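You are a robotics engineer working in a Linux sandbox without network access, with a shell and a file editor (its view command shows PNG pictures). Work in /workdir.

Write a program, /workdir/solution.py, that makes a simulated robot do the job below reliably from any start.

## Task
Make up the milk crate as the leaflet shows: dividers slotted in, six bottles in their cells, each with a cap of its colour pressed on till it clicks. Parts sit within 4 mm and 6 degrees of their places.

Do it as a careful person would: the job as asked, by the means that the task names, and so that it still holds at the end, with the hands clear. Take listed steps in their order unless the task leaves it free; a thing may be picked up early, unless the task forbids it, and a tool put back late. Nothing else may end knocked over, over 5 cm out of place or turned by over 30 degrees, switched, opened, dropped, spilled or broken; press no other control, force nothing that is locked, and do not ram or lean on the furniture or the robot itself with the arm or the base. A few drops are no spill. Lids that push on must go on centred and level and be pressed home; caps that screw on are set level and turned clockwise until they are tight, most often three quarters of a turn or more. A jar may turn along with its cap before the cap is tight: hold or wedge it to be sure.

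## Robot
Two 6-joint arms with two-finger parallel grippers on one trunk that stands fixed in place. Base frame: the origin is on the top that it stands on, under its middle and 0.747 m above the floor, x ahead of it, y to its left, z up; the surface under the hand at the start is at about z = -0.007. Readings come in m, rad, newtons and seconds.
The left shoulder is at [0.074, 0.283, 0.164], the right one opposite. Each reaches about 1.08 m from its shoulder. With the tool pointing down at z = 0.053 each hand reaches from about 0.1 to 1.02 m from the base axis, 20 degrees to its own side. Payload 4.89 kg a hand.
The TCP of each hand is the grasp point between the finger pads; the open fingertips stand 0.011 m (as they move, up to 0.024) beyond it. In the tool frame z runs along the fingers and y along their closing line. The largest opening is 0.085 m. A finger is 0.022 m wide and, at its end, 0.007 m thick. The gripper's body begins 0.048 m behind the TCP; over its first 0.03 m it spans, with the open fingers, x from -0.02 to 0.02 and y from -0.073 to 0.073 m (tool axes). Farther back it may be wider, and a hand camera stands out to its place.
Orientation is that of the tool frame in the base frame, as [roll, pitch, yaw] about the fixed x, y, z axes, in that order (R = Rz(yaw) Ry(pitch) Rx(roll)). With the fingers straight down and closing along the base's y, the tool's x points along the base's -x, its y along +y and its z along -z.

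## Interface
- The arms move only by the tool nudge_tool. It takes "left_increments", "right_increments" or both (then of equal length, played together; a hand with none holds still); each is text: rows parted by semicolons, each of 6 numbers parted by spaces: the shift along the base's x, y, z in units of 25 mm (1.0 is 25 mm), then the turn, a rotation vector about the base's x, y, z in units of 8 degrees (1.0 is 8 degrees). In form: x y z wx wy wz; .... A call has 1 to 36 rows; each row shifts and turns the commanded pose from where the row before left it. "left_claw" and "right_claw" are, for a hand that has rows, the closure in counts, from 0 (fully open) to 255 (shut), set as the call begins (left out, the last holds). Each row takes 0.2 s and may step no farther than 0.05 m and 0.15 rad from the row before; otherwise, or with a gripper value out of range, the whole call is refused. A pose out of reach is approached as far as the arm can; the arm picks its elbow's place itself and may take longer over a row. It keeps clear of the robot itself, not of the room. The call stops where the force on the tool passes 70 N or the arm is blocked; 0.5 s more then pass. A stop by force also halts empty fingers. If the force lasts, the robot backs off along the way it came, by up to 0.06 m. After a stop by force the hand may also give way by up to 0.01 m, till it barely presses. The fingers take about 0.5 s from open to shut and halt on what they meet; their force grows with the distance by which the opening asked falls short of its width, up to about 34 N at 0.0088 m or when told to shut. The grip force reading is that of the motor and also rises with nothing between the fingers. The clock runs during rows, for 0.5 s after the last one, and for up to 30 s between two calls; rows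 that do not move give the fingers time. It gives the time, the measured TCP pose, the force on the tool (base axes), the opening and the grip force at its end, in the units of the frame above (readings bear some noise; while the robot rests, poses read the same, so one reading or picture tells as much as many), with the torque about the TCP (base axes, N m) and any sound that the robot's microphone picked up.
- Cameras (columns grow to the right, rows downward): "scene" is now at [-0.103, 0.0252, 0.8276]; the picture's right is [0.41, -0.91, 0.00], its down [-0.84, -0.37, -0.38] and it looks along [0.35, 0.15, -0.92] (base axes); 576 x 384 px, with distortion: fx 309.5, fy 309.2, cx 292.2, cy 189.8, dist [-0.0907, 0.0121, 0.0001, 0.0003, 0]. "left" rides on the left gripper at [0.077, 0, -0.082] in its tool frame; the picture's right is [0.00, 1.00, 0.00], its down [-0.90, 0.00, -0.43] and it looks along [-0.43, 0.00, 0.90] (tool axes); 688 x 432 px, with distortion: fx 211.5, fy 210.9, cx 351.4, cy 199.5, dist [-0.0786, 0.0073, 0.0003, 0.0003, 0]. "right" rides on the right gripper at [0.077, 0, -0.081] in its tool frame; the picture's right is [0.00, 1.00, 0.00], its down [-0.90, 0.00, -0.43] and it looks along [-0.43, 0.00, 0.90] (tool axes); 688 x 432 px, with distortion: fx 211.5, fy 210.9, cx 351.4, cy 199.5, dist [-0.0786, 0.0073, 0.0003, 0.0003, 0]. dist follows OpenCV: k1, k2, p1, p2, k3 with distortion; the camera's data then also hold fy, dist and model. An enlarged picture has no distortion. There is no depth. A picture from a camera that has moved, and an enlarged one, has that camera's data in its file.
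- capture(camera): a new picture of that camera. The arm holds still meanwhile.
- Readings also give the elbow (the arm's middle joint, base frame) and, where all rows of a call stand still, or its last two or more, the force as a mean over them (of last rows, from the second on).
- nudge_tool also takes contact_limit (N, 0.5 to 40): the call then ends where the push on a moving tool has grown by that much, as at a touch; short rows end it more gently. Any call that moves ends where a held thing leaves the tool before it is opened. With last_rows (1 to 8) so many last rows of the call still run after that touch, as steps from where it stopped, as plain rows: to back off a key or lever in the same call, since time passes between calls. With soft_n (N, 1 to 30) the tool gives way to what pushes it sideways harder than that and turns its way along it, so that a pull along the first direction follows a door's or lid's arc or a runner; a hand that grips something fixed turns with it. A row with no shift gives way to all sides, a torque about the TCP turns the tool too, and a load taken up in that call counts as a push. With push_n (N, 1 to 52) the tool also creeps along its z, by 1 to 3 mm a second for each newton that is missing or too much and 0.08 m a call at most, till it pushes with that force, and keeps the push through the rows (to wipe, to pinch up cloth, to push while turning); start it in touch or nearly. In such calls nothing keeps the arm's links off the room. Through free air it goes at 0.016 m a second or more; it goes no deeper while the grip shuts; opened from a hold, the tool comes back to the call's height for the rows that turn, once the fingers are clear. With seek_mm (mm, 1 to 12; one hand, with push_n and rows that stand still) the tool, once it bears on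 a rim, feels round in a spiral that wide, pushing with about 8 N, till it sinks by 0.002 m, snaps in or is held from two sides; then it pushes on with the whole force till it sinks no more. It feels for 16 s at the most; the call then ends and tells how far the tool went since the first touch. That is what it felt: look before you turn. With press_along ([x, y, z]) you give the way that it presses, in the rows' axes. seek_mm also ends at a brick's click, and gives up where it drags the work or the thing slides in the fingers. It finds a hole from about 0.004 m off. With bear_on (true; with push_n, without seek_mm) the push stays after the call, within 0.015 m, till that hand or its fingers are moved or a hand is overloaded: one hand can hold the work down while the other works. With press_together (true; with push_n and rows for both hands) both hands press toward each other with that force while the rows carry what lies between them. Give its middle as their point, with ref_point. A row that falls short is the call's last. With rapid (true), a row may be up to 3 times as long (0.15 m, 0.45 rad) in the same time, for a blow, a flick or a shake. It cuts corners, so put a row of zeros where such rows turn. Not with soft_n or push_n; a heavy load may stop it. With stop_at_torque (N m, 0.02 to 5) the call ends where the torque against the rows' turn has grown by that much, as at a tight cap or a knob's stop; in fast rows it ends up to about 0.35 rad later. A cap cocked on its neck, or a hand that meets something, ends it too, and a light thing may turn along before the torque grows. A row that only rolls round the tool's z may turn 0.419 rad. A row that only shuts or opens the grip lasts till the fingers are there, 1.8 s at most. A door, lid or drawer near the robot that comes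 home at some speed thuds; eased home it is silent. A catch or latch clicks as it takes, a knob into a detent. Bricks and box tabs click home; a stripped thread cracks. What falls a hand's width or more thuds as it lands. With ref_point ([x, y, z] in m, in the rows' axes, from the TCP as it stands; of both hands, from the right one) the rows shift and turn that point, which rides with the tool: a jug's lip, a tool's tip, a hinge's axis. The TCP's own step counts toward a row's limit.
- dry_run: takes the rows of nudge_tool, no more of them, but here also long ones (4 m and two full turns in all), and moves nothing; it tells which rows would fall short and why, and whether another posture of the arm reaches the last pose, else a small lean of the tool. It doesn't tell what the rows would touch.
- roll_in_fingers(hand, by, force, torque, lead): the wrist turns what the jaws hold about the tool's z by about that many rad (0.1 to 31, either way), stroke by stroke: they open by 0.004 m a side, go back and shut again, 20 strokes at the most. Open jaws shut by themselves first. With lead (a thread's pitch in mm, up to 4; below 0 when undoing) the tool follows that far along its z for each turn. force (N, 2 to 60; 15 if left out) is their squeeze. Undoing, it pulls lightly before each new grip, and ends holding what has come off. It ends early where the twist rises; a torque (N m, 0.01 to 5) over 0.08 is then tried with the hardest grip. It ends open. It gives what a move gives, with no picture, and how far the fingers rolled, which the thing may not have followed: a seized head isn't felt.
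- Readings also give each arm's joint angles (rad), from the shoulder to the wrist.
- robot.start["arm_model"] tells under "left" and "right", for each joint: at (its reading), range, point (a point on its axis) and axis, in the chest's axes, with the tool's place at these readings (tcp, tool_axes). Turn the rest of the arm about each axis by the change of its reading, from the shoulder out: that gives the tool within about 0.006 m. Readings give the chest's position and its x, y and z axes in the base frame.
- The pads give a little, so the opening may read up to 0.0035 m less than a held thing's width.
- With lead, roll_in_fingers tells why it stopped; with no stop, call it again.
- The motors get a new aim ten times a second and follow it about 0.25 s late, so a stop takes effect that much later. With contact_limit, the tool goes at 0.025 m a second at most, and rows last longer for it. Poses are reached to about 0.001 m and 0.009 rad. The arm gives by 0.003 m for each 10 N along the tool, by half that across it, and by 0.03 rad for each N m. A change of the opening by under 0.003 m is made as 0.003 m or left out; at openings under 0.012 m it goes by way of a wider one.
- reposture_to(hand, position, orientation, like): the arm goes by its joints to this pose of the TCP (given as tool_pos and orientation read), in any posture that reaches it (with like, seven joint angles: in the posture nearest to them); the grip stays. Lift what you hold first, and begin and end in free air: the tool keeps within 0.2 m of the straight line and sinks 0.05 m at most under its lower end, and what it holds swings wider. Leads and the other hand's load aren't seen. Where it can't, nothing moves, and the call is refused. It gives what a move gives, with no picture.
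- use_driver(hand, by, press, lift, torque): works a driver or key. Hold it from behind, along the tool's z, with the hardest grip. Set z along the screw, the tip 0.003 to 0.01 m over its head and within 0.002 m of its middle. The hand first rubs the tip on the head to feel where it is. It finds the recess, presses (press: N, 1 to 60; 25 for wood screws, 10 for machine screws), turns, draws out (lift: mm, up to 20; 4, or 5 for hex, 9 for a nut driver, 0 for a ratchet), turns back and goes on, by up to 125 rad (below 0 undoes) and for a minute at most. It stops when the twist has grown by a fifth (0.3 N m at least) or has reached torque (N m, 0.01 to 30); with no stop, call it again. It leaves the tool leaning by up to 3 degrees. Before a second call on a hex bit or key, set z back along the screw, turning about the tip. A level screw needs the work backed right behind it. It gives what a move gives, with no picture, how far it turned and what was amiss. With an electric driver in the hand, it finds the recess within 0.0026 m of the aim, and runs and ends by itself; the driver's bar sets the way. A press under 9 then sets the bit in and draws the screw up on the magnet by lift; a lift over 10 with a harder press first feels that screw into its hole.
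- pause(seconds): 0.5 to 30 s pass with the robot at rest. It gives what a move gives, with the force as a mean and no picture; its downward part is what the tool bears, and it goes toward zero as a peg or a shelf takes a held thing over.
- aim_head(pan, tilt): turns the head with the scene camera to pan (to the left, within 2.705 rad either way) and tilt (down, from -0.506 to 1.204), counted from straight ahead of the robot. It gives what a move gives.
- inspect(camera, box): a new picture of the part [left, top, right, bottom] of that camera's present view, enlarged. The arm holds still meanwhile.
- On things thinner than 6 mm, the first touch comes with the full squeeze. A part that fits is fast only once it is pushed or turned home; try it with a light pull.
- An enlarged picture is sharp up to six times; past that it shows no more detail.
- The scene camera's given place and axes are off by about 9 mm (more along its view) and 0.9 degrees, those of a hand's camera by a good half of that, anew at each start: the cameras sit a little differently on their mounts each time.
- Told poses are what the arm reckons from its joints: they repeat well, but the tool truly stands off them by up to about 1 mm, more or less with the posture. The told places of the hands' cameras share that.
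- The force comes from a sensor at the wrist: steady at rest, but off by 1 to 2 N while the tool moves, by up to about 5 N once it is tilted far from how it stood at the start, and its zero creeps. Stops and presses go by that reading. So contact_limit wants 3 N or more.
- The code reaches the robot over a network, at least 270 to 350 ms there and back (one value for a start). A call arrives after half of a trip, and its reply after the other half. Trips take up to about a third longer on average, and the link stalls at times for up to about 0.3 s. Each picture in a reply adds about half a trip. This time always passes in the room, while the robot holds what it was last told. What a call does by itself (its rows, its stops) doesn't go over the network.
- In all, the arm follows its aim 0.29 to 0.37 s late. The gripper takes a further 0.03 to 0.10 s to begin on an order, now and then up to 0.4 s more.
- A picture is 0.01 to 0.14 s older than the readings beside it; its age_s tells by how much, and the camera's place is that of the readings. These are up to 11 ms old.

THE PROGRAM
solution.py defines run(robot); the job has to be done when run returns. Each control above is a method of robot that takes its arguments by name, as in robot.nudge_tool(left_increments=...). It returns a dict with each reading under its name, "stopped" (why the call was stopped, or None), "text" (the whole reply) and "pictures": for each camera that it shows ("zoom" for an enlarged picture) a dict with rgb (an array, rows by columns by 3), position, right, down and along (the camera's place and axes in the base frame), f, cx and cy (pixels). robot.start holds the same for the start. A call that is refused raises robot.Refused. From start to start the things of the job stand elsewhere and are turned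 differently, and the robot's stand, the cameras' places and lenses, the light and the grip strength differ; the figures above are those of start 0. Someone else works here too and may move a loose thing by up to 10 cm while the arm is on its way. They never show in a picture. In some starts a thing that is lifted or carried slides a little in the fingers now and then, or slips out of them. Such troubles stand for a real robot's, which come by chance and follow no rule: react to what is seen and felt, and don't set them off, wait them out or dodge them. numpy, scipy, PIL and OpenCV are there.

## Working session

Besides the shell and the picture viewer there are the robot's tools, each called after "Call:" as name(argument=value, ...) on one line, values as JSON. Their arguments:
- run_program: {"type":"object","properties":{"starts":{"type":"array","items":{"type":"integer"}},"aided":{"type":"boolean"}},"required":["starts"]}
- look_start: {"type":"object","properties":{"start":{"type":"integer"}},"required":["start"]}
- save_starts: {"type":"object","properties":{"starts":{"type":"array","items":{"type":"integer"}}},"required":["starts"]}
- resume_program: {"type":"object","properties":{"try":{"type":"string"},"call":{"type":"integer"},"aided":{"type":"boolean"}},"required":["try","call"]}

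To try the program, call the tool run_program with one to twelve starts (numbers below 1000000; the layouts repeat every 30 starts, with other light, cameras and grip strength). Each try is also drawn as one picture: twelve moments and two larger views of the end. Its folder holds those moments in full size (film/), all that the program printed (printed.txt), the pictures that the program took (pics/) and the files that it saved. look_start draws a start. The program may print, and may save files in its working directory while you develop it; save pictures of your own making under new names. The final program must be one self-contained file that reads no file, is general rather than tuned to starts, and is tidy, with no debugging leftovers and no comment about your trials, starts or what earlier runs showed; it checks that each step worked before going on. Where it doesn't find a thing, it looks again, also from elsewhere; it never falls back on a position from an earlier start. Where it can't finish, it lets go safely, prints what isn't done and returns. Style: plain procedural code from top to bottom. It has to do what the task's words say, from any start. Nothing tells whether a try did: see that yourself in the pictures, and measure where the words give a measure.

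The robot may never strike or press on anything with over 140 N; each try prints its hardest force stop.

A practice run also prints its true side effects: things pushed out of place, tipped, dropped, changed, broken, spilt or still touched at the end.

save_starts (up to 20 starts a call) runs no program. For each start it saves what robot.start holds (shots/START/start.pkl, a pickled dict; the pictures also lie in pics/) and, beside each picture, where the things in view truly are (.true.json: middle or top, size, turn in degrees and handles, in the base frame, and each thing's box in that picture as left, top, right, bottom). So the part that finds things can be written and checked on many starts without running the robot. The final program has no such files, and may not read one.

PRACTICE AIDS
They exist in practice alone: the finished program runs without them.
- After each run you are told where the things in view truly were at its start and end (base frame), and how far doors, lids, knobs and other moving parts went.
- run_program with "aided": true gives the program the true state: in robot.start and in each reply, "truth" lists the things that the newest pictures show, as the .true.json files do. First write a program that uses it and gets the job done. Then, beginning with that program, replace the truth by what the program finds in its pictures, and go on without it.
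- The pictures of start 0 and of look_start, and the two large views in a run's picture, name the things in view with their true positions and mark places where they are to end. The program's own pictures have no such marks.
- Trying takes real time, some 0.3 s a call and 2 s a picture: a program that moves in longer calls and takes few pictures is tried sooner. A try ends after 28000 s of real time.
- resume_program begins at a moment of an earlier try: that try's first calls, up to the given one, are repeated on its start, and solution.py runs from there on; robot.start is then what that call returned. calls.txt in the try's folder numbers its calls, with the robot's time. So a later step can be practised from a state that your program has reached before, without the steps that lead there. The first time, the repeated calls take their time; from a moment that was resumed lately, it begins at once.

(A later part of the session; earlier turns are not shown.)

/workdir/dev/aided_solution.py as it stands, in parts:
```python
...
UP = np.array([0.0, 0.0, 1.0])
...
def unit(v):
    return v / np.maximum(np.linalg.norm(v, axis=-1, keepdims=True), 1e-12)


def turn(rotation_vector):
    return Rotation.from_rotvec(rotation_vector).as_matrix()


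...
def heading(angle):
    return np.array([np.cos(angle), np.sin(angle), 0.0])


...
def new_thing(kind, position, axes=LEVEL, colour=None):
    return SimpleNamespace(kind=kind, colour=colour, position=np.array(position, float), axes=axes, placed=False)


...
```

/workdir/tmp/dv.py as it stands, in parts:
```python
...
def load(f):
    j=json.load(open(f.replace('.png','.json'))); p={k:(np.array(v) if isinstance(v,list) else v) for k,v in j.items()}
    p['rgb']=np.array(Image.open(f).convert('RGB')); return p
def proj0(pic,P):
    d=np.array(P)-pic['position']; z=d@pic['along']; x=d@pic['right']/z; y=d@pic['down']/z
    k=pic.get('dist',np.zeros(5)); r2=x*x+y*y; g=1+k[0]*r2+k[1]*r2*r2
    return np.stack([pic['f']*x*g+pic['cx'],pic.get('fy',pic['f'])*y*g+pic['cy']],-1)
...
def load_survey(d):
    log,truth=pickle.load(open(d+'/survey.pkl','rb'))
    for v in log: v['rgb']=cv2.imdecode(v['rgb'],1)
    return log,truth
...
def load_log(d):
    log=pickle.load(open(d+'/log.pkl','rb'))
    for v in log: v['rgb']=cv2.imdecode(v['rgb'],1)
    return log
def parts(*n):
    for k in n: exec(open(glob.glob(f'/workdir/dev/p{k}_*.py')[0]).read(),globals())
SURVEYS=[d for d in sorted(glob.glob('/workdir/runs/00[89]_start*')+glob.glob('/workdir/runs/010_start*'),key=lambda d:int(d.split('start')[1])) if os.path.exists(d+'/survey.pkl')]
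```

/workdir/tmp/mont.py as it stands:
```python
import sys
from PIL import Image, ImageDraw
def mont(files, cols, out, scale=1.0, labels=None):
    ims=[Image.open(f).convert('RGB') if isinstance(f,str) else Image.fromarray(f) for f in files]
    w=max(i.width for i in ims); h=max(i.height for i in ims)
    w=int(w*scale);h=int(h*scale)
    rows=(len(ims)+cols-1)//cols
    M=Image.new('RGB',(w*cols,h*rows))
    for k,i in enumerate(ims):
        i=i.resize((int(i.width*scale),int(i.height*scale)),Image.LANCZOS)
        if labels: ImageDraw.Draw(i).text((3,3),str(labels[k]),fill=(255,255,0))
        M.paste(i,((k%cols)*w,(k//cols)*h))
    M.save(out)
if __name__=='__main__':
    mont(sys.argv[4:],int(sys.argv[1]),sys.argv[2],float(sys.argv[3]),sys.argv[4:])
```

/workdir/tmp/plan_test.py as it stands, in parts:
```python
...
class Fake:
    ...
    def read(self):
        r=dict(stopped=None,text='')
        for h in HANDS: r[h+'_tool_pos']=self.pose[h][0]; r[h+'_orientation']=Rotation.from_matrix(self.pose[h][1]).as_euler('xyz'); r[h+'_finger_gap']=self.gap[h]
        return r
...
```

```bash
cd /workdir && grep -E 'press|push |--- cap' runs/021_start143/printed.txt | cut -c1-110; for s in 144 145; do grep -v '^$' runs/021_start$s/printed.txt | cut -c1-120| head -14; done; cat > tmp/a.py <<'E'
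exec(open('tmp/dv.py').read())
L=load_log('runs/021_start144')
ims=[];lab=[]
for v in L:
    if v['tag'] in('hover','over','near','stuck') and len(ims)<8:
        ims.append(v['rgb']);lab.append('%s %.0f'%(v['tag'],v['t']))
mont(ims,2,'tmp/m1.png',1.0,lab)
E
python3 tmp/a.py
```

```text
 335.4 --- cap blue left 0 [ 0.236 -0.103 -0.009]
 364.4 press in grip snap [-1.3  2.6 15.1] [ 0.0001  0.0002 -0.0005]
 370.8 --- cap red left 0 [ 0.171 -0.229 -0.009]
 403.7 press in grip snap [ 0.   3.4 15.9] [ 0.0003  0.0003 -0.0003]
 410.0 --- cap red left 0 [ 0.241  0.049 -0.009]
 437.5 press in grip snap [-3.4  1.1 16.3] [-0.0001 -0.0008 -0.0003]
 443.9 --- cap green left 0 [ 0.065 -0.148 -0.009]
 473.2 press in grip  [-2.5  0.8 17.3] [ 0.0004 -0.0007 -0.    ]
 480.4 --- cap blue left -0.25 [ 0.148 -0.016 -0.009]
 508.7 press in grip  [ 0.   1.7 16.6] [ 0.0008 -0.0001  0.0004]
 515.5 --- cap green left -0.25 [ 0.164 -0.338 -0.009]
 544.6 press in grip  [-2.7 -0.3 17.6] [ 0.001  -0.      0.0003]
 556.7 push 35 snap [-4.3  2.9 34.9] [ 0.0012 -0.0003 -0.0019] t: 556.7 left_tool_pos: [0.4282, -0.0303, 0.172
 558.7 after push err [ -0.7   1.1 -15.3]
  17.1 --- long divider None left 0.0 [ 0.33  -0.179  0.   ]
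  36.1 lifted  [-0.   2.   0.7] tilt 0 gap 0.0039 F [-0.4 -0.3 -0.5] [ 0.04 -0.04 -0.01]
  38.9 over  [-0.   1.2  0.2] tilt 0 gap 0.0039 F [ 0.  -0.3 -0.5] [ 0.07 -0.02  0.  ]
  42.9 near  [0.3 0.5 0.8] tilt 0 gap 0.0039 F [ 0.1 -0.2  0.5] [0.03 0.03 0.01]
  42.9 err [ 0.5 -0.2  0.8] [-0.0029  0.0018  0.003 ]
  46.6 stop touch [ 0.0008 -0.0002  0.0602] [-0.3  0.  -0.5]
  48.6 over SLIP [-0.   1.1 -0.1] tilt 3 gap 0.0039 F [-0.2 -0.2 -0.6] [ 0.04 -0.02 -0.01]
  51.5 near SLIP [0.  0.7 0.3] tilt 3 gap 0.0039 F [ 0.1  0.  -0.2] [0.   0.02 0.01]
  51.5 err [-0.2  0.2  0.3] [-0.0029  0.0018  0.003 ]
  54.9 stop touch [-0.0001 -0.0004  0.057 ] [-0.5 -0.3 -0.1]
  56.8 over SLIP [-0.5  1.6 -0.6] tilt 4 gap 0.0039 F [-0.2  0.1  0.1] [-0.01 -0.04  0.  ]
  59.7 near SLIP [-0.3  1.2  0.3] tilt 4 gap 0.0039 F [-0.4 -0.1  0. ] [ 0.03 -0.05  0.02]
  59.7 err [-0.2 -0.1  0.3] [-0.0029  0.0018  0.003 ]
  63.1 stop touch [-0.0002 -0.0003  0.0554] [-0.2  0.  -0.3]
  21.6 --- long divider None right 0.0 [ 0.486 -0.223  0.005]
  36.9 lifted  [-0.2  0.5 -0.3] tilt 0 gap 0.0041 F [ 0.2 -0.5 -0.9] [ 0.07  0.03 -0.01]
  40.0 over  [0.4 0.8 0.1] tilt 0 gap 0.0041 F [ 0.7  0.1 -0.6] [-0.01  0.09 -0.01]
  44.2 near  [-0.   1.  -0.4] tilt 0 gap 0.0041 F [ 0.3  0.  -0.2] [-0.02  0.04  0.01]
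  44.2 err [ 0.2  0.5 -0.4] [ 0.0033  0.0024 -0.0035]
  48.1 stop touch [0.     0.0006 0.0601] [ 0.5  0.2 -0.6]
  50.1 over SLIP [ 0.8  0.9 -0.8] tilt 2 gap 0.0041 F [ 0.4  0.3 -0.8] [-0.06  0.05 -0.01]
  53.2 near SLIP [ 1.3  0.6 -0.2] tilt 2 gap 0.0041 F [-0.1 -0.1 -0.3] [0.01 0.01 0.  ]
  53.2 err [-0.1 -0.   0.8] [-0.0044  0.004  -0.0015]
  56.6 stop touch [0.0002 0.0004 0.0589] [ 0.2 -0.1 -0.5]
  58.7 over SLIP [ 1.1  0.5 -0. ] tilt 3 gap 0.0041 F [ 0.3  0.2 -1.1] [-0.04  0.04 -0.01]
  61.8 near SLIP [0.7 1.4 0.2] tilt 3 gap 0.0041 F [ 0.2 -0.3 -0.4] [0.03 0.02 0.01]
  61.8 err [-0.1  0.5  0.2] [-0.0045  0.0039 -0.0019]
  65.2 stop touch [-0.0002  0.0005  0.0563] [ 0.3  0.  -0.6]
```

View /workdir/tmp/m1.png

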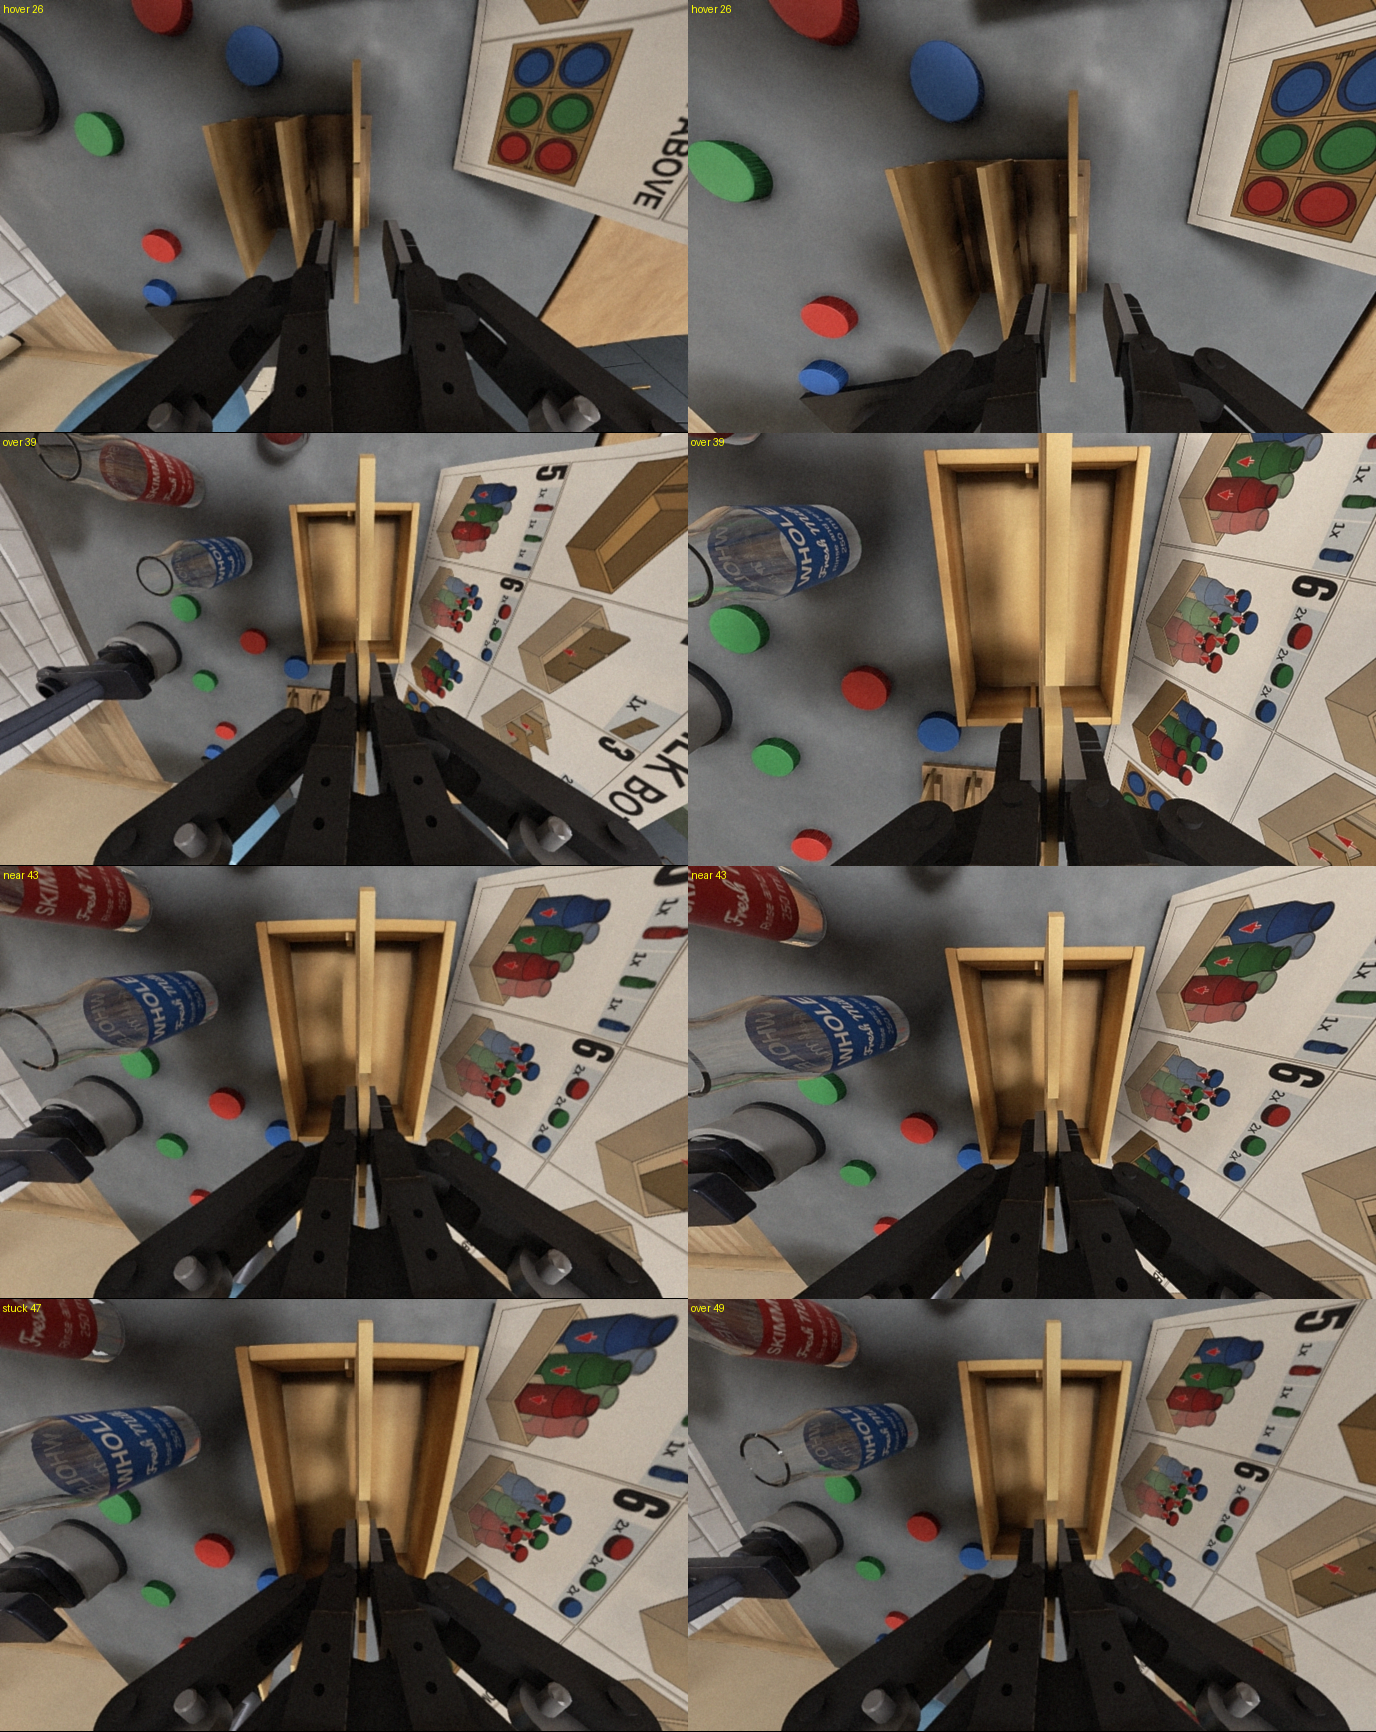

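```bash
cd /workdir && cat > tmp/a.py <<'E'
exec(open('tmp/dv.py').read())
L=pickle.load(open('runs/021_start143/log.pkl','rb'))
for v in L:
    if v['tag']=='placed' and v['kind']=='cap': print(v['t'],[(t['name'][:4],t['centre'][2],t['tilt']) for t in v['truth'] if 'cap' in t['name'] and t['centre'][2]>0.1])
ims=[];lab=[]
for d in SURVEYS[2:4]:
    log,truth=load_survey(d)
    for v in [v for v in log if v['tag']=='cal'][:2]: ims.append(v['rgb'])
L=load_log('runs/021_start134')
ims+=[v['rgb'] for v in L if v['tag'] in('over','near') and v['kind']=='short divider'][1:4:2]
mont(ims,2,'tmp/m1.png',1.2)
E
python3 tmp/a.py; grep -n '' runs/021_start143/calls.txt | awk '$2>468 && $2<482'
```

```text
369.1 [('blue', 0.141, 0)]
408.4 [('blue', 0.141, 0), ('red ', 0.141, 0)]
442.2 [('blue', 0.141, 0), ('red ', 0.141, 0), ('red ', 0.141, 0)]
478.6 [('blue', 0.141, 0), ('gree', 0.143, 0), ('red ', 0.141, 0), ('red ', 0.141, 0)]
513.9 [('blue', 0.141, 0), ('blue', 0.143, 0), ('gree', 0.143, 0), ('red ', 0.141, 0), ('red ', 0.141, 0)]
558.7 [('blue', 0.141, 0), ('blue', 0.143, 0), ('gree', 0.141, 0), ('gree', 0.143, 0), ('red ', 0.141, 0), ('red ', 0.141, 0)]
302:302 471.4 s nudge_tool
303:303 473.2 s nudge_tool
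304:304 474.4 s nudge_tool
305:305 476.6 s nudge_tool
306:306 478.6 s nudge_tool
307:307 479.0 s capture
308:308 480.4 s nudge_tool
```

View /workdir/tmp/m1.png

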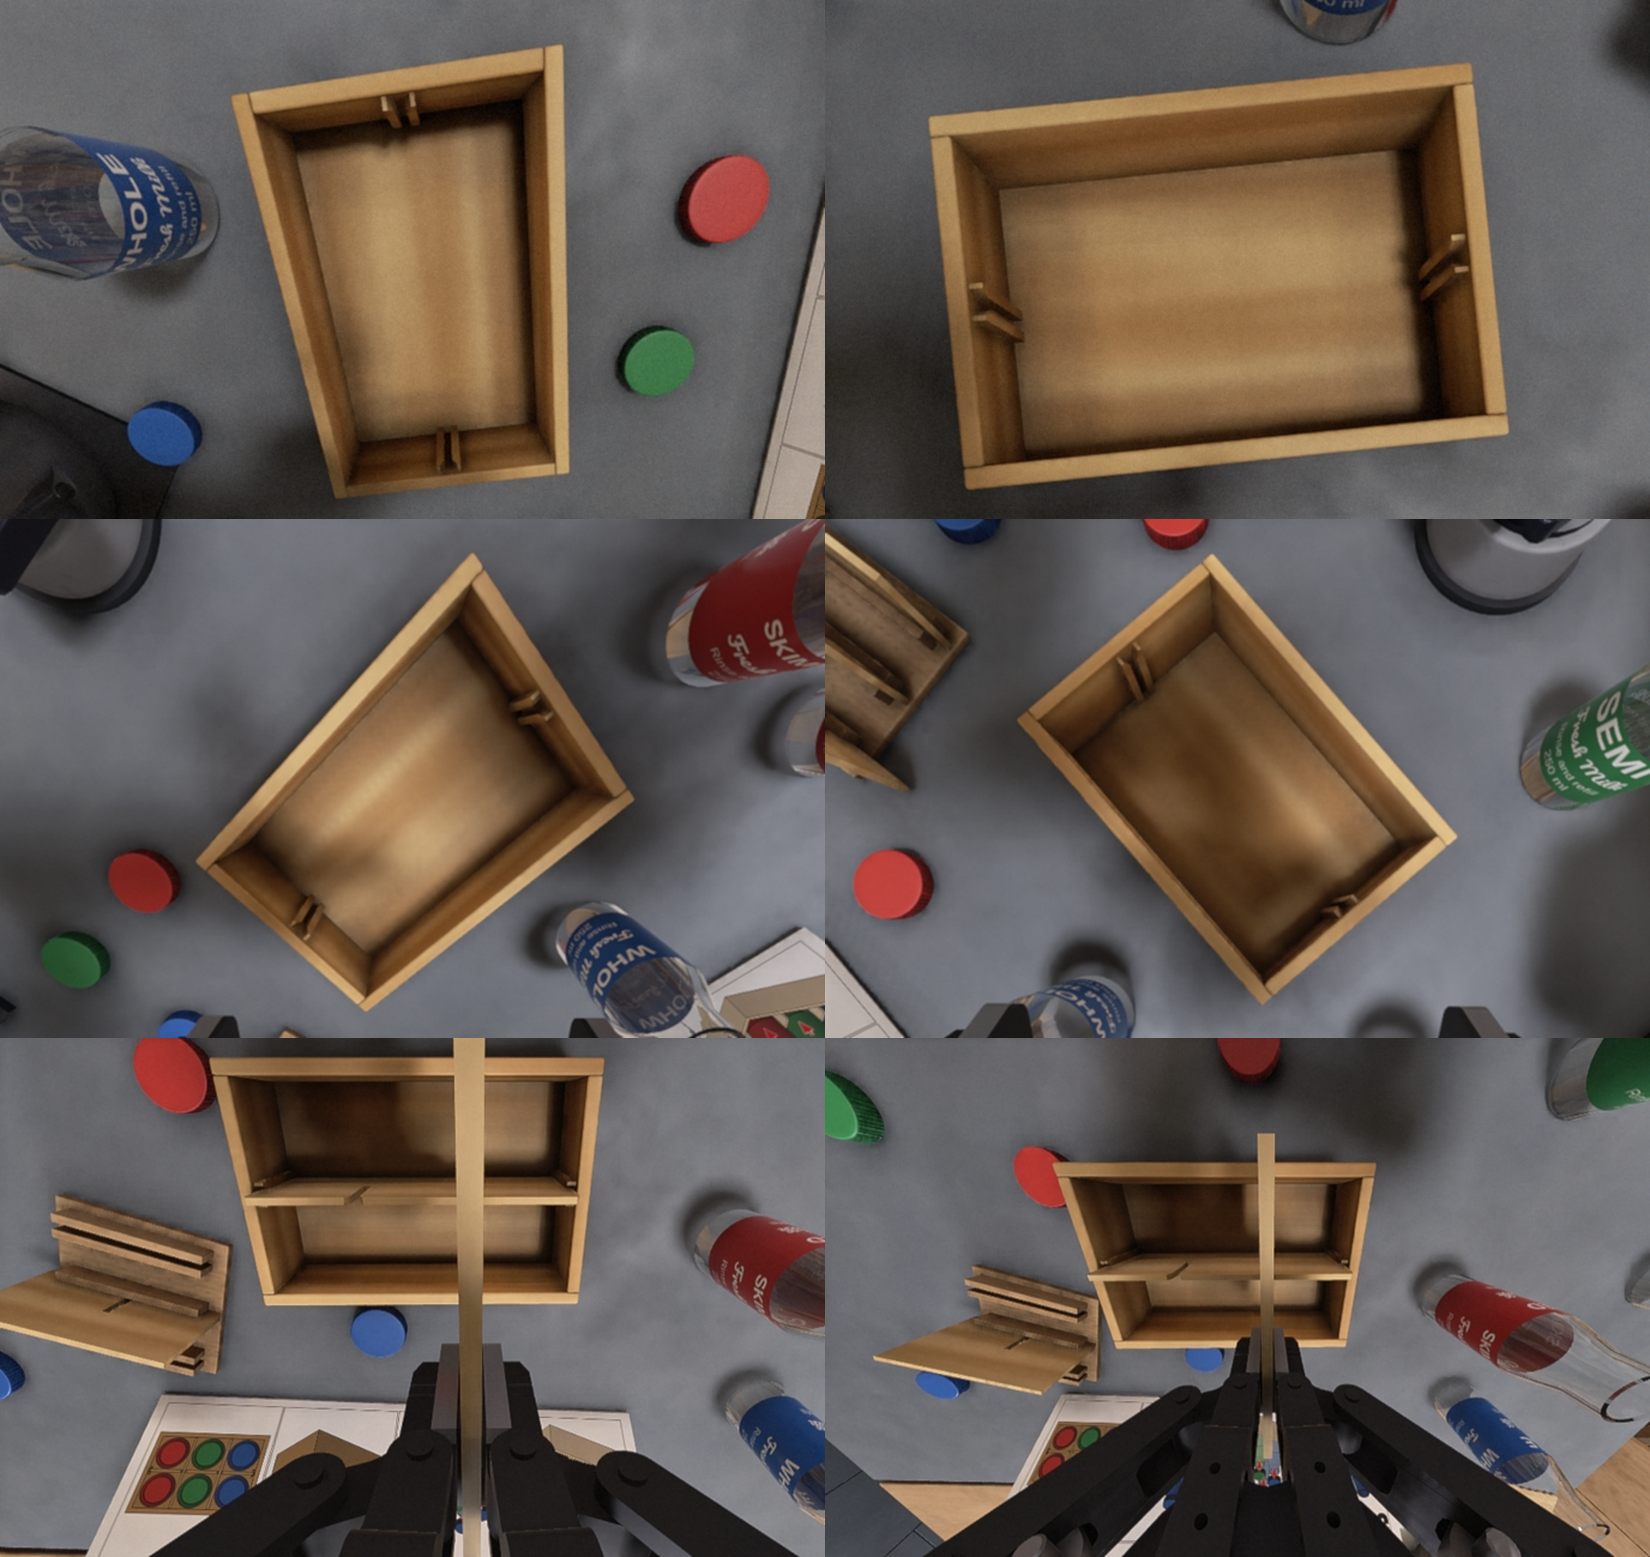

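```bash
cd /workdir
cat > tmp/a.py <<'E'
exec(open('tmp/dv.py').read())
ims=[];lab=[]
for d in SURVEYS:
    n=int(d.split('start')[1])
    if n not in (1,4,6,12,15,42): continue
    log,truth=load_survey(d)
    for t in truth:
        if 'bottle' in t['name'] and t['tilt']>45:
            print(n,t)
            c=[]
            for v in log:
                if v['tag'] in('cal','rack'): continue
                u=proj0(v,t['centre']); dist=np.linalg.norm(v['position']-t['centre'])
                if 30<u[0]<v['rgb'].shape[1]-30 and 20<u[1]<(260 if v['camera']!='scene' else 370): c.append((dist,u,v))
            c.sort(key=lambda a:a[0])
            c=(c+c+c+c)[:4]
            for dist,u,v in c:
                s=0.15*v['f']/dist
                M=np.array([[150/s,0,150-u[0]*150/s],[0,150/s,150-u[1]*150/s]])
                ims.append(cv2.warpAffine(v['rgb'],M,(300,300),flags=cv2.INTER_CUBIC)); lab.append('%d %s %s %.2f'%(n,v['camera'],v['tag'],dist))
mont(ims,4,'tmp/m1.png',1.0,lab)
log,truth=load_survey(SURVEYS[1])
mont([cv2.copyMakeBorder(v['rgb'],0,432-v['rgb'].shape[0],0,688-v['rgb'].shape[1],0) for v in log if v['tag'] not in('cal','rack')],3,'tmp/m2.png',0.8,[v['camera']+v['tag'] for v in log if v['tag'] not in('cal','rack')])
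E
python3 tmp/a.py
```

```text
1 {'name': 'semi-skimmed milk bottle', 'centre': [0.201, 0.221, 0.022], 'size': [0.056, 0.056, 0.146], 'yaw': 55.0, 'tilt': 90, 'foot_top_z': [-0.012, 0.056]}
1 {'name': 'skimmed milk bottle', 'centre': [0.31, 0.292, 0.022], 'size': [0.056, 0.056, 0.146], 'yaw': 131.0, 'tilt': 90, 'foot_top_z': [-0.007, 0.051]}
4 {'name': 'skimmed milk bottle', 'centre': [-0.125, 0.259, 0.021], 'size': [0.056, 0.056, 0.146], 'yaw': 90.0, 'tilt': 90, 'foot_top_z': [-0.014, 0.056]}
6 {'name': 'whole milk bottle', 'centre': [0.254, 0.279, 0.019], 'size': [0.056, 0.056, 0.146], 'yaw': -74.0, 'tilt': 90, 'foot_top_z': [-0.02, 0.058]}
12 {'name': 'semi-skimmed milk bottle', 'centre': [0.224, 0.421, 0.025], 'size': [0.056, 0.056, 0.146], 'yaw': -56.0, 'tilt': 91, 'foot_top_z': [-0.01, 0.06]}
15 {'name': 'skimmed milk bottle', 'centre': [-0.001, 0.085, 0.02], 'size': [0.056, 0.056, 0.146], 'yaw': 121.0, 'tilt': 90, 'foot_top_z': [-0.013, 0.054]}
15 {'name': 'skimmed milk bottle', 'centre': [-0.001, 0.084, 0.02], 'size': [0.056, 0.056, 0.146], 'yaw': 120.0, 'tilt': 90, 'foot_top_z': [-0.014, 0.054]}
```

View /workdir/tmp/m1.png

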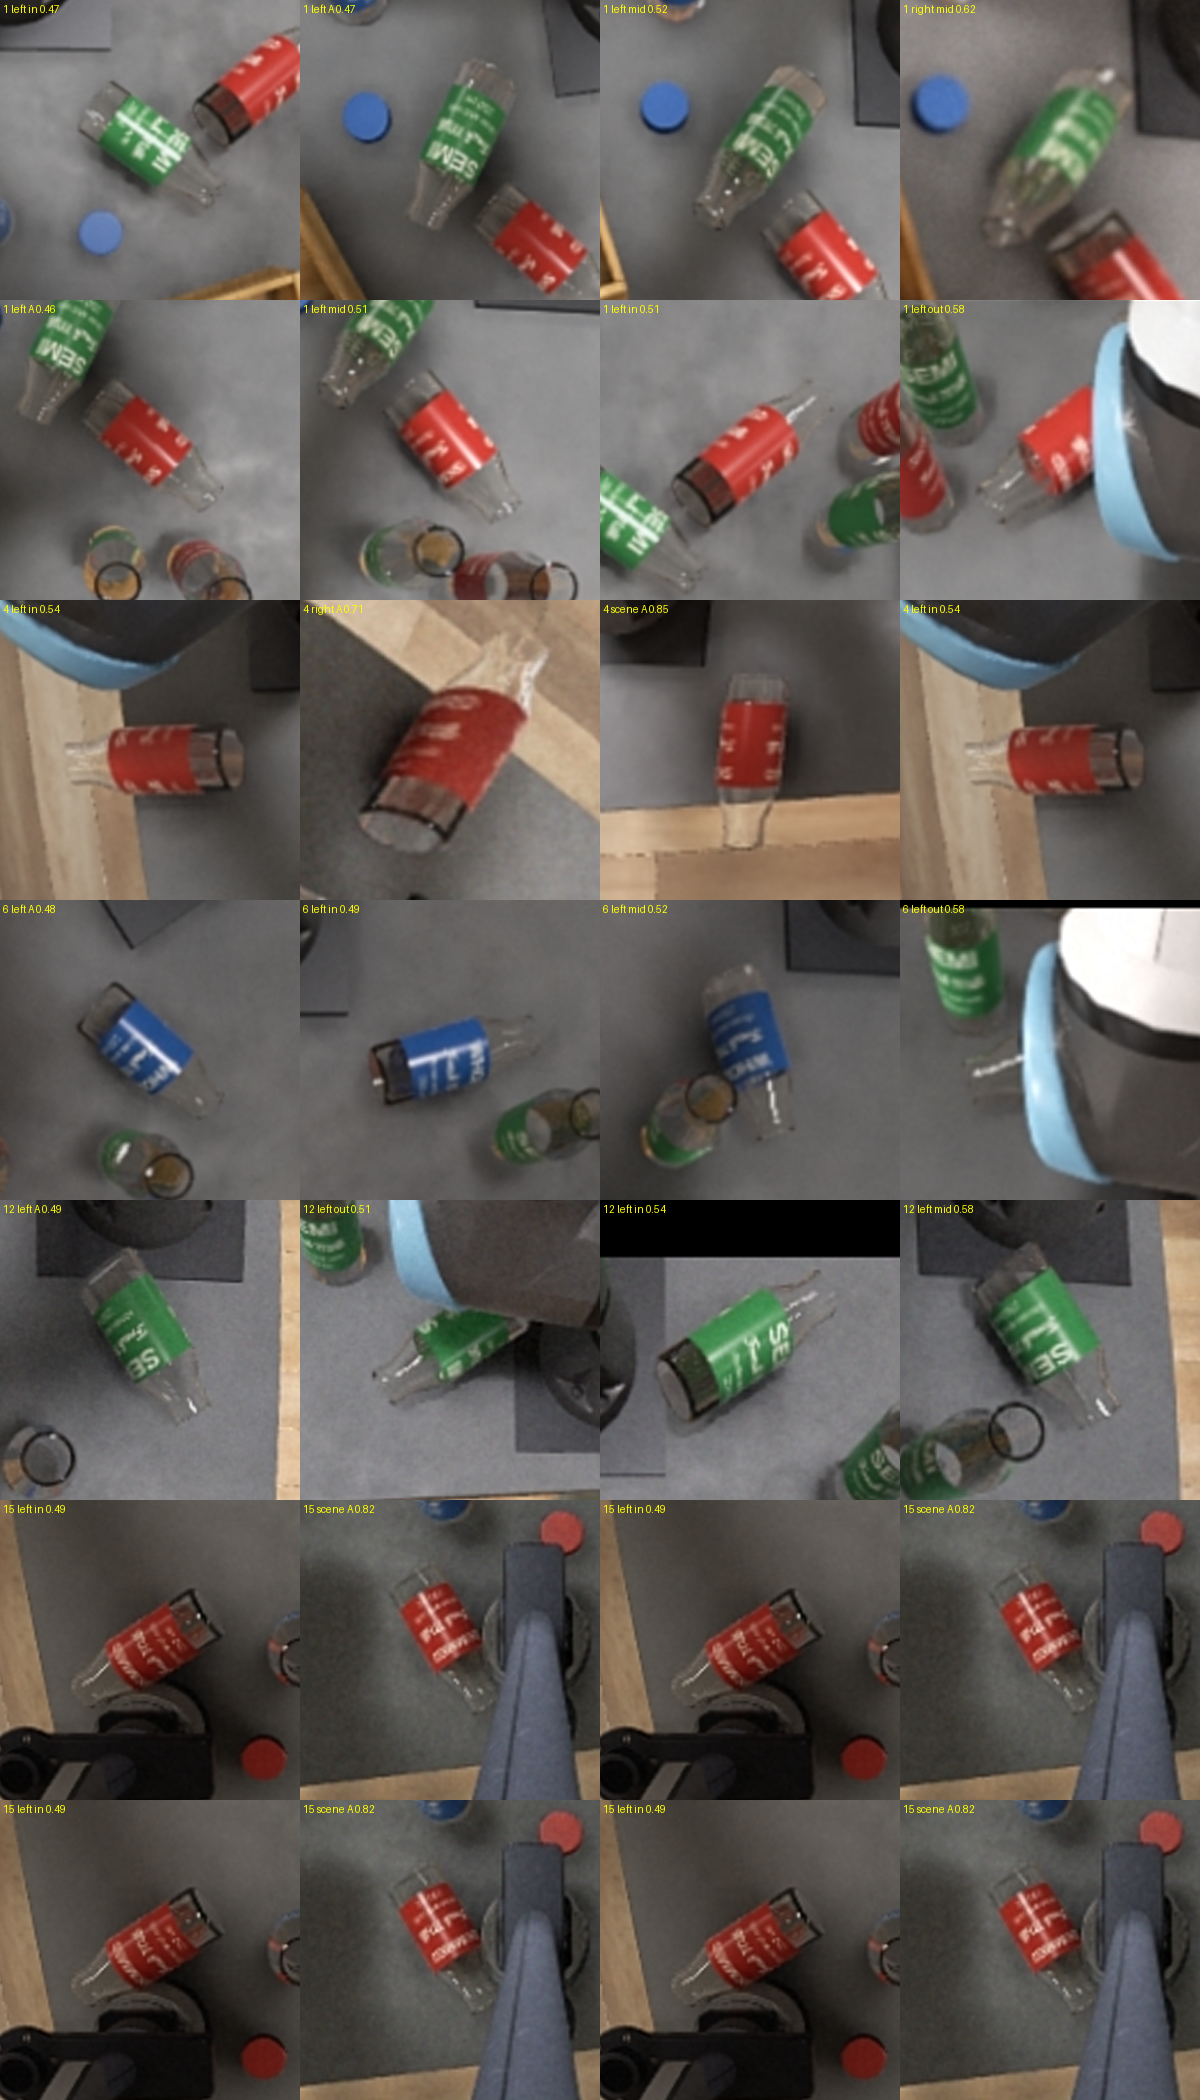

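View /workdir/tmp/m2.png

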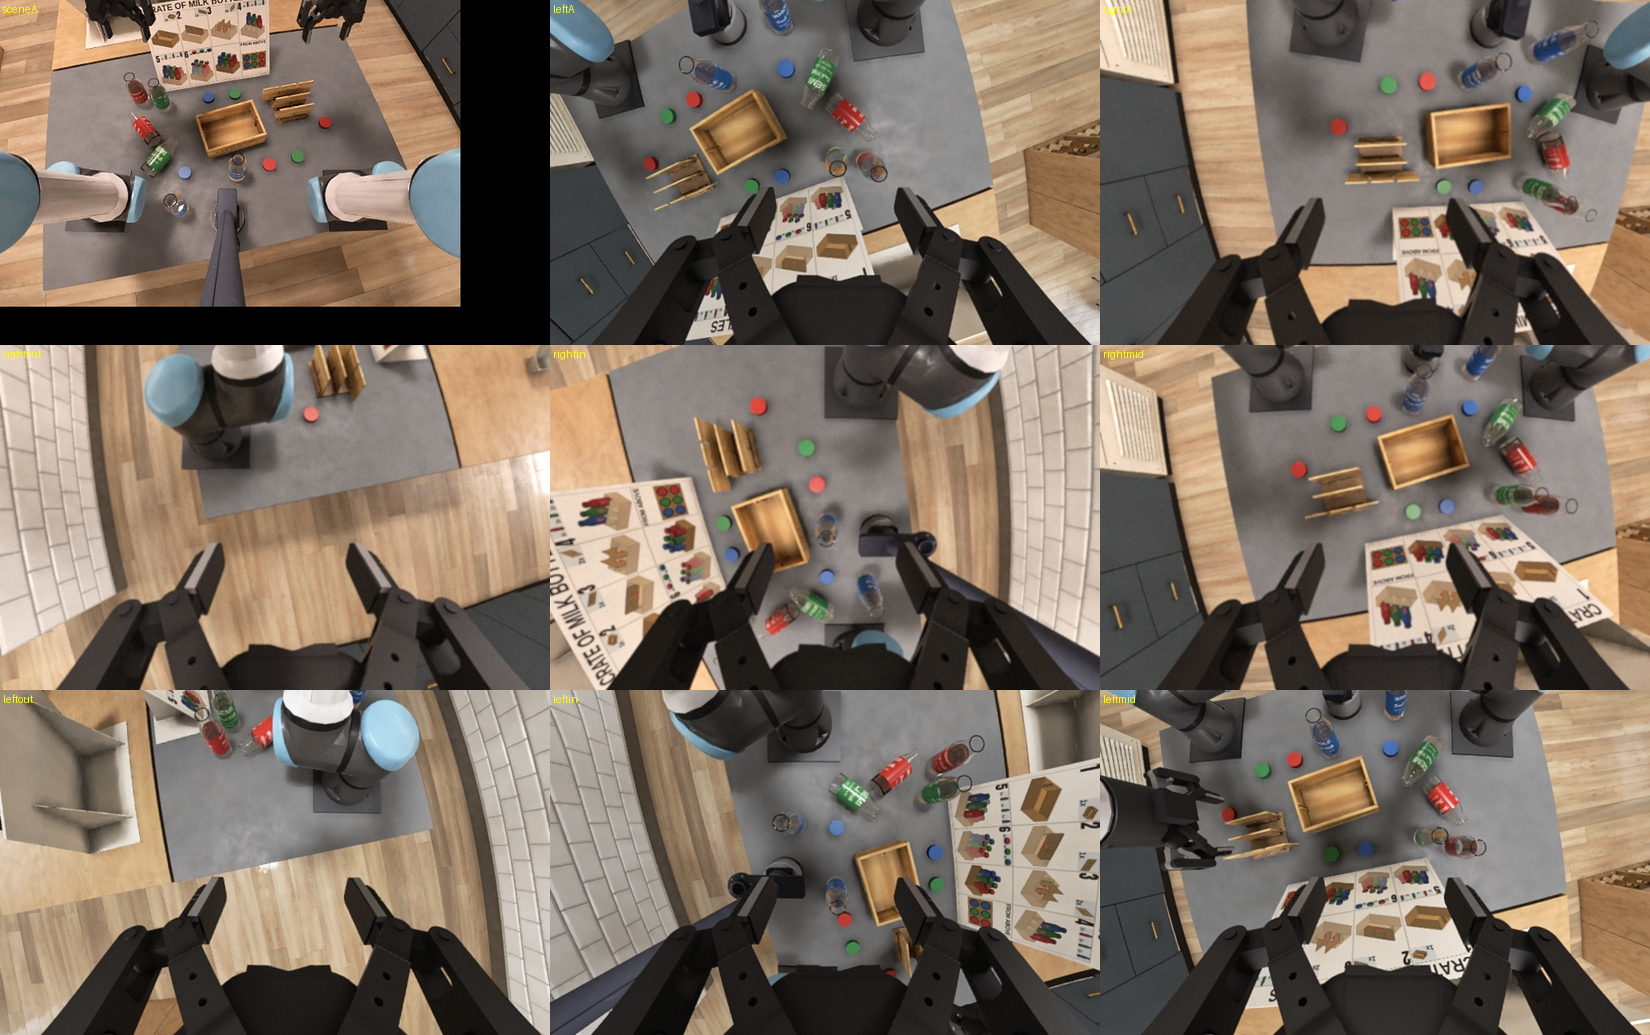

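```bash
cd /workdir && cat > dev/p5_see.py <<'E'
# ---------------------------------------------------------------- pictures
# A view is a picture with its camera's pose. A field tells how well each of its pixels suits a colour.
# A pose is judged by how sharply that field falls off across the outline that the thing would have there.

HUES = {"wood": (33, 17), "red": (0, 13), "green": (130, 45), "blue": (221, 17)}  # middle and half width, degrees


def new_view(job, camera, picture):
    view = SimpleNamespace(
        camera=camera, rgb=picture["rgb"], fields={}, position=np.array(picture["position"]),
        axes=np.stack([picture["right"], picture["down"], picture["along"]], 1),
        focal=np.array([picture["f"], picture.get("fy", picture["f"])]),
        middle=np.array([picture["cx"], picture["cy"]]), bulge=picture.get("dist", (0.0, 0.0))[:2])
    if camera not in job.gains:
        # Most of the table is bare and grey, which tells the camera's colour cast.
        grey = sample(view.rgb.astype(np.float32) + 1, project(job, view, table_grid(job, (0.3, 0), (0.25, 0.5), 0.01)))
        job.gains[camera] = np.nanmedian(grey.mean(1, keepdims=True) / grey, 0)
    return view


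def table_grid(job, middle, reach, step):
    x, y = (np.arange(m - r, m + r + step / 2, step) for m, r in zip(middle, reach))
    return np.stack(np.meshgrid(x, y, [job.table]), -1).reshape(-1, 3)


def camera_pose(job, view):
    mount = job.mounts[view.camera]
    return view.position + view.axes @ mount[:3], view.axes @ turn(mount[3:])


def pixels(view, points):
    """Where points that are given in the camera's axes show in the picture."""
    flat = points[..., :2] / np.maximum(points[..., 2:], 0.002)
    square = np.minimum(flat[..., :1] ** 2 + flat[..., 1:] ** 2, 9)
    return np.clip(view.middle + view.focal * flat * (1 + square * (view.bulge[0] + view.bulge[1] * square)), -9e3, 9e3)


def project(job, view, points):
    position, axes = camera_pose(job, view)
    return pixels(view, (points - position) @ axes)


def sample(image, places):
    """The picture's values at these pixels; NaN outside it."""
    rows = np.resize(places, (len(places) // 1024 + 1, 1024, 2)).astype(np.float32)
    values = cv2.remap(image, rows, None, cv2.INTER_LINEAR, borderValue=(np.nan,) * 3)
    return values.reshape(-1, *image.shape[2:])[:len(places)]


def field(job, view, name):
    if name not in view.fields:
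        rgb = cv2.GaussianBlur(view.rgb.astype(np.float32), (0, 0), 0.7) * job.gains[view.camera]
        hue, saturation, value = cv2.split(cv2.cvtColor(rgb, cv2.COLOR_RGB2HSV))
        strength = saturation * value / (value + 20)
        if name == "paper":
            result = np.clip((value - 110) / 50, 0, 1) * np.clip((0.26 - strength) / 0.08, 0, 1)
        elif name == "glass":
            width = int(np.clip(view.focal[0] / 60, 2, 15)) * 2 + 1
            result = np.minimum(cv2.morphologyEx(np.log(value + 15), cv2.MORPH_BLACKHAT, np.ones((width, width))), 1)
        else:
            middle, half = HUES[name]
            off = np.abs((hue - middle + 180) % 360 - 180)
            result = np.clip((half - off) / 5 + 0.5, 0, 1) * np.clip((strength - 0.08) / 0.28, 0, 1)
        view.fields[name] = result.astype(np.float32)
    return view.fields[name]


def edges_of(solid, weight=1.0):
    """A solid's edges in short pieces: middle, extent, the normals of the two faces that meet there, weight."""
    is_round, middle, axes, half = solid
    if is_round:
        corners = np.array([half[0] * 1.006 * heading(angle) for angle in np.arange(24) * np.pi / 12])
    else:
        corners = np.array([(1, 1, 0), (-1, 1, 0), (-1, -1, 0), (1, -1, 0)]) * half
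    following = np.roll(corners, -1, 0)
    sides, rise = unit(np.cross(following - corners, UP)), half[2] * UP
    pieces = []
    for a, b, side, last_side in zip(corners, following, sides, np.roll(sides, 1, 0)):
        for start, end, face in ((a + rise, b + rise, UP), (a - rise, b - rise, -UP), (a - rise, a + rise, last_side)):
            count = int(6 * np.linalg.norm(end - start) / max(*half, 0.06)) + 1
            extent = (end - start) / count
            pieces += [np.r_[middle + axes @ (start + (i + 0.5) * extent), axes @ extent, axes @ side, axes @ face,
                             weight] for i in range(count)]
    return np.array(pieces)


def contrast(view, image, edges, positions, axes, margin):
    """For each pose, in the camera's axes: the field just inside the outline less the field just outside it."""
    points, extents, first, second = (edges[:, i:i + 3] for i in (0, 3, 6, 9))
    eyes = -np.einsum("ni,nij->nj", positions, axes)
    a, b = (eyes @ normals.T - np.sum(points * normals, 1) for normals in (first, second))
    pose, piece = np.nonzero(a * b < 0)
    rays = points[piece] - eyes[pose]
    outward = unit(first[piece] * np.abs(b[pose, piece, None]) + second[piece] * np.abs(a[pose, piece, None]))
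    lengths = np.linalg.norm(np.cross(extents[piece], unit(rays)), axis=1)
    on, beside = (pixels(view, np.einsum("nij,nj->ni", axes[pose], r)) for r in (rays, rays + margin * outward))
    shares = np.array([-1, -0.6, -0.2, 0.2, 0.6, 1])
    values = sample(image, (on + shares[:, None, None] * (beside - on)).reshape(-1, 2)).reshape(len(shares), -1)
    drops = np.nan_to_num(-np.sign(shares) @ values / 3) * edges[piece, 12]
    return np.bincount(pose, lengths * drops, len(eyes)) / np.maximum(np.bincount(pose, lengths, len(eyes)), 1e-6)


def scores(job, views, images, edges, positions, axes, margin):
    """The contrast for each view and each pose in the base frame."""
    axes = np.broadcast_to(axes, (len(positions), 3, 3))
    poses = [camera_pose(job, view) for view in views]
    return np.array([contrast(view, image, edges, (positions - place) @ frame, frame.T @ axes, margin)
                     for view, image, (place, frame) in zip(views, images, poses)])


def best_fit(merit, spread, margins):
    """The offsets, of about this spread, at which merit(offsets, margin) peaks; found by narrowing random draws."""
    chance, spread = np.random.default_rng(0), np.array(spread, float)
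    free = np.count_nonzero(spread)
    best, steps = 0 * spread, np.diag(spread)
    for margin in np.r_[np.geomspace(*margins, 4 + 2 * free), [margins[1]] * free]:
        draws = chance.normal(size=(15 * free, len(steps) + len(spread)))
        draws = draws @ np.r_[steps, np.diag(spread) * 0.1 * margin / margins[0]]
        trials = best + np.r_[draws, -draws]
        far = np.sum((trials / np.maximum(spread, 1e-9)) ** 2, 1)
        leaders = trials[np.argsort(0.001 * far - merit(trials, margin))[:6 * free]]
        best, steps = leaders.mean(0), (leaders - best) / np.sqrt(len(leaders))
    return best, merit(best[None], margins[1])[0]


E
cat >> tmp/dv.py <<'E'
def new_job():
    return SimpleNamespace(table=-0.005,things=[],gains={},mounts={c:np.zeros(6) for c in ('scene','left','right')})
def pad(im): return cv2.copyMakeBorder(im,0,432-im.shape[0],0,688-im.shape[1],0)
def truth_things(truth):
    T=[]
    for t in truth:
        k=[k for k in ('cap','bottle','crate','long divider','short divider','rack') if k in t['name']]
        if not k: continue
        n=t['name']; col='green' if 'semi' in n or 'green' in n else 'blue' if 'whole' in n or 'blue' in n else 'red' if k[0] in('cap','bottle') else 'wood'
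        R=turn(np.radians(t['yaw'])*UP); p=np.array(t['centre'])-t['size'][2]/2*UP
        if t['tilt']>45:
            R=R@turn([-np.pi/2,0,0]); p=np.array(t['centre'])-R[:,2]*t['size'][2]/2
        o=new_thing(k[0],p,R,col); o.tilt=t['tilt']; o.centre=np.array(t['centre'])
        if not any(x.kind==o.kind and np.linalg.norm(x.centre-o.centre)<0.01 for x in T): T.append(o)
    return T
def fieldpic(job,v):
    f=lambda n:field(job,v,n)[...,None]
    return np.clip(f('wood')*[200,160,0]+f('red')*[255,0,0]+f('green')*[0,255,0]+f('blue')*[0,80,255]+f('paper')*[150,150,150],0,255).astype(np.uint8)
def draw(job,v,im,edges,p,R,col=(255,0,255)):
    e=(camera_pose(job,v)[0]-p)@R; on=np.sum((e-edges[:,:3])*edges[:,6:9],1)*np.sum((e-edges[:,:3])*edges[:,9:12],1)<0
    for x in edges[on]:
        u=project(job,v,p+np.array([x[:3]-x[3:6]*0.3,x[:3]+x[3:6]*0.3])@R.T)
        cv2.line(im,*[tuple(int(round(a*16)) for a in w) for w in u],col,1,cv2.LINE_AA,4)
    return im
E
cat > tmp/a.py <<'E'
exec(open('tmp/dv.py').read())
parts(0,1,2,5)
ims=[];lab=[]
for d in SURVEYS[0:32:4]:
    log,truth=load_survey(d); job=new_job()
    k=len(ims)//2%3
    v=new_view(job,log[k]['camera'],log[k]); ims+=[pad(v.rgb),pad(fieldpic(job,v))]; lab+=[d[-7:],str(job.gains[v.camera].round(2))]
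mont(ims,4,'tmp/m1.png',0.7,lab)
E
python3 tmp/a.py
```

```text
(no output)
```

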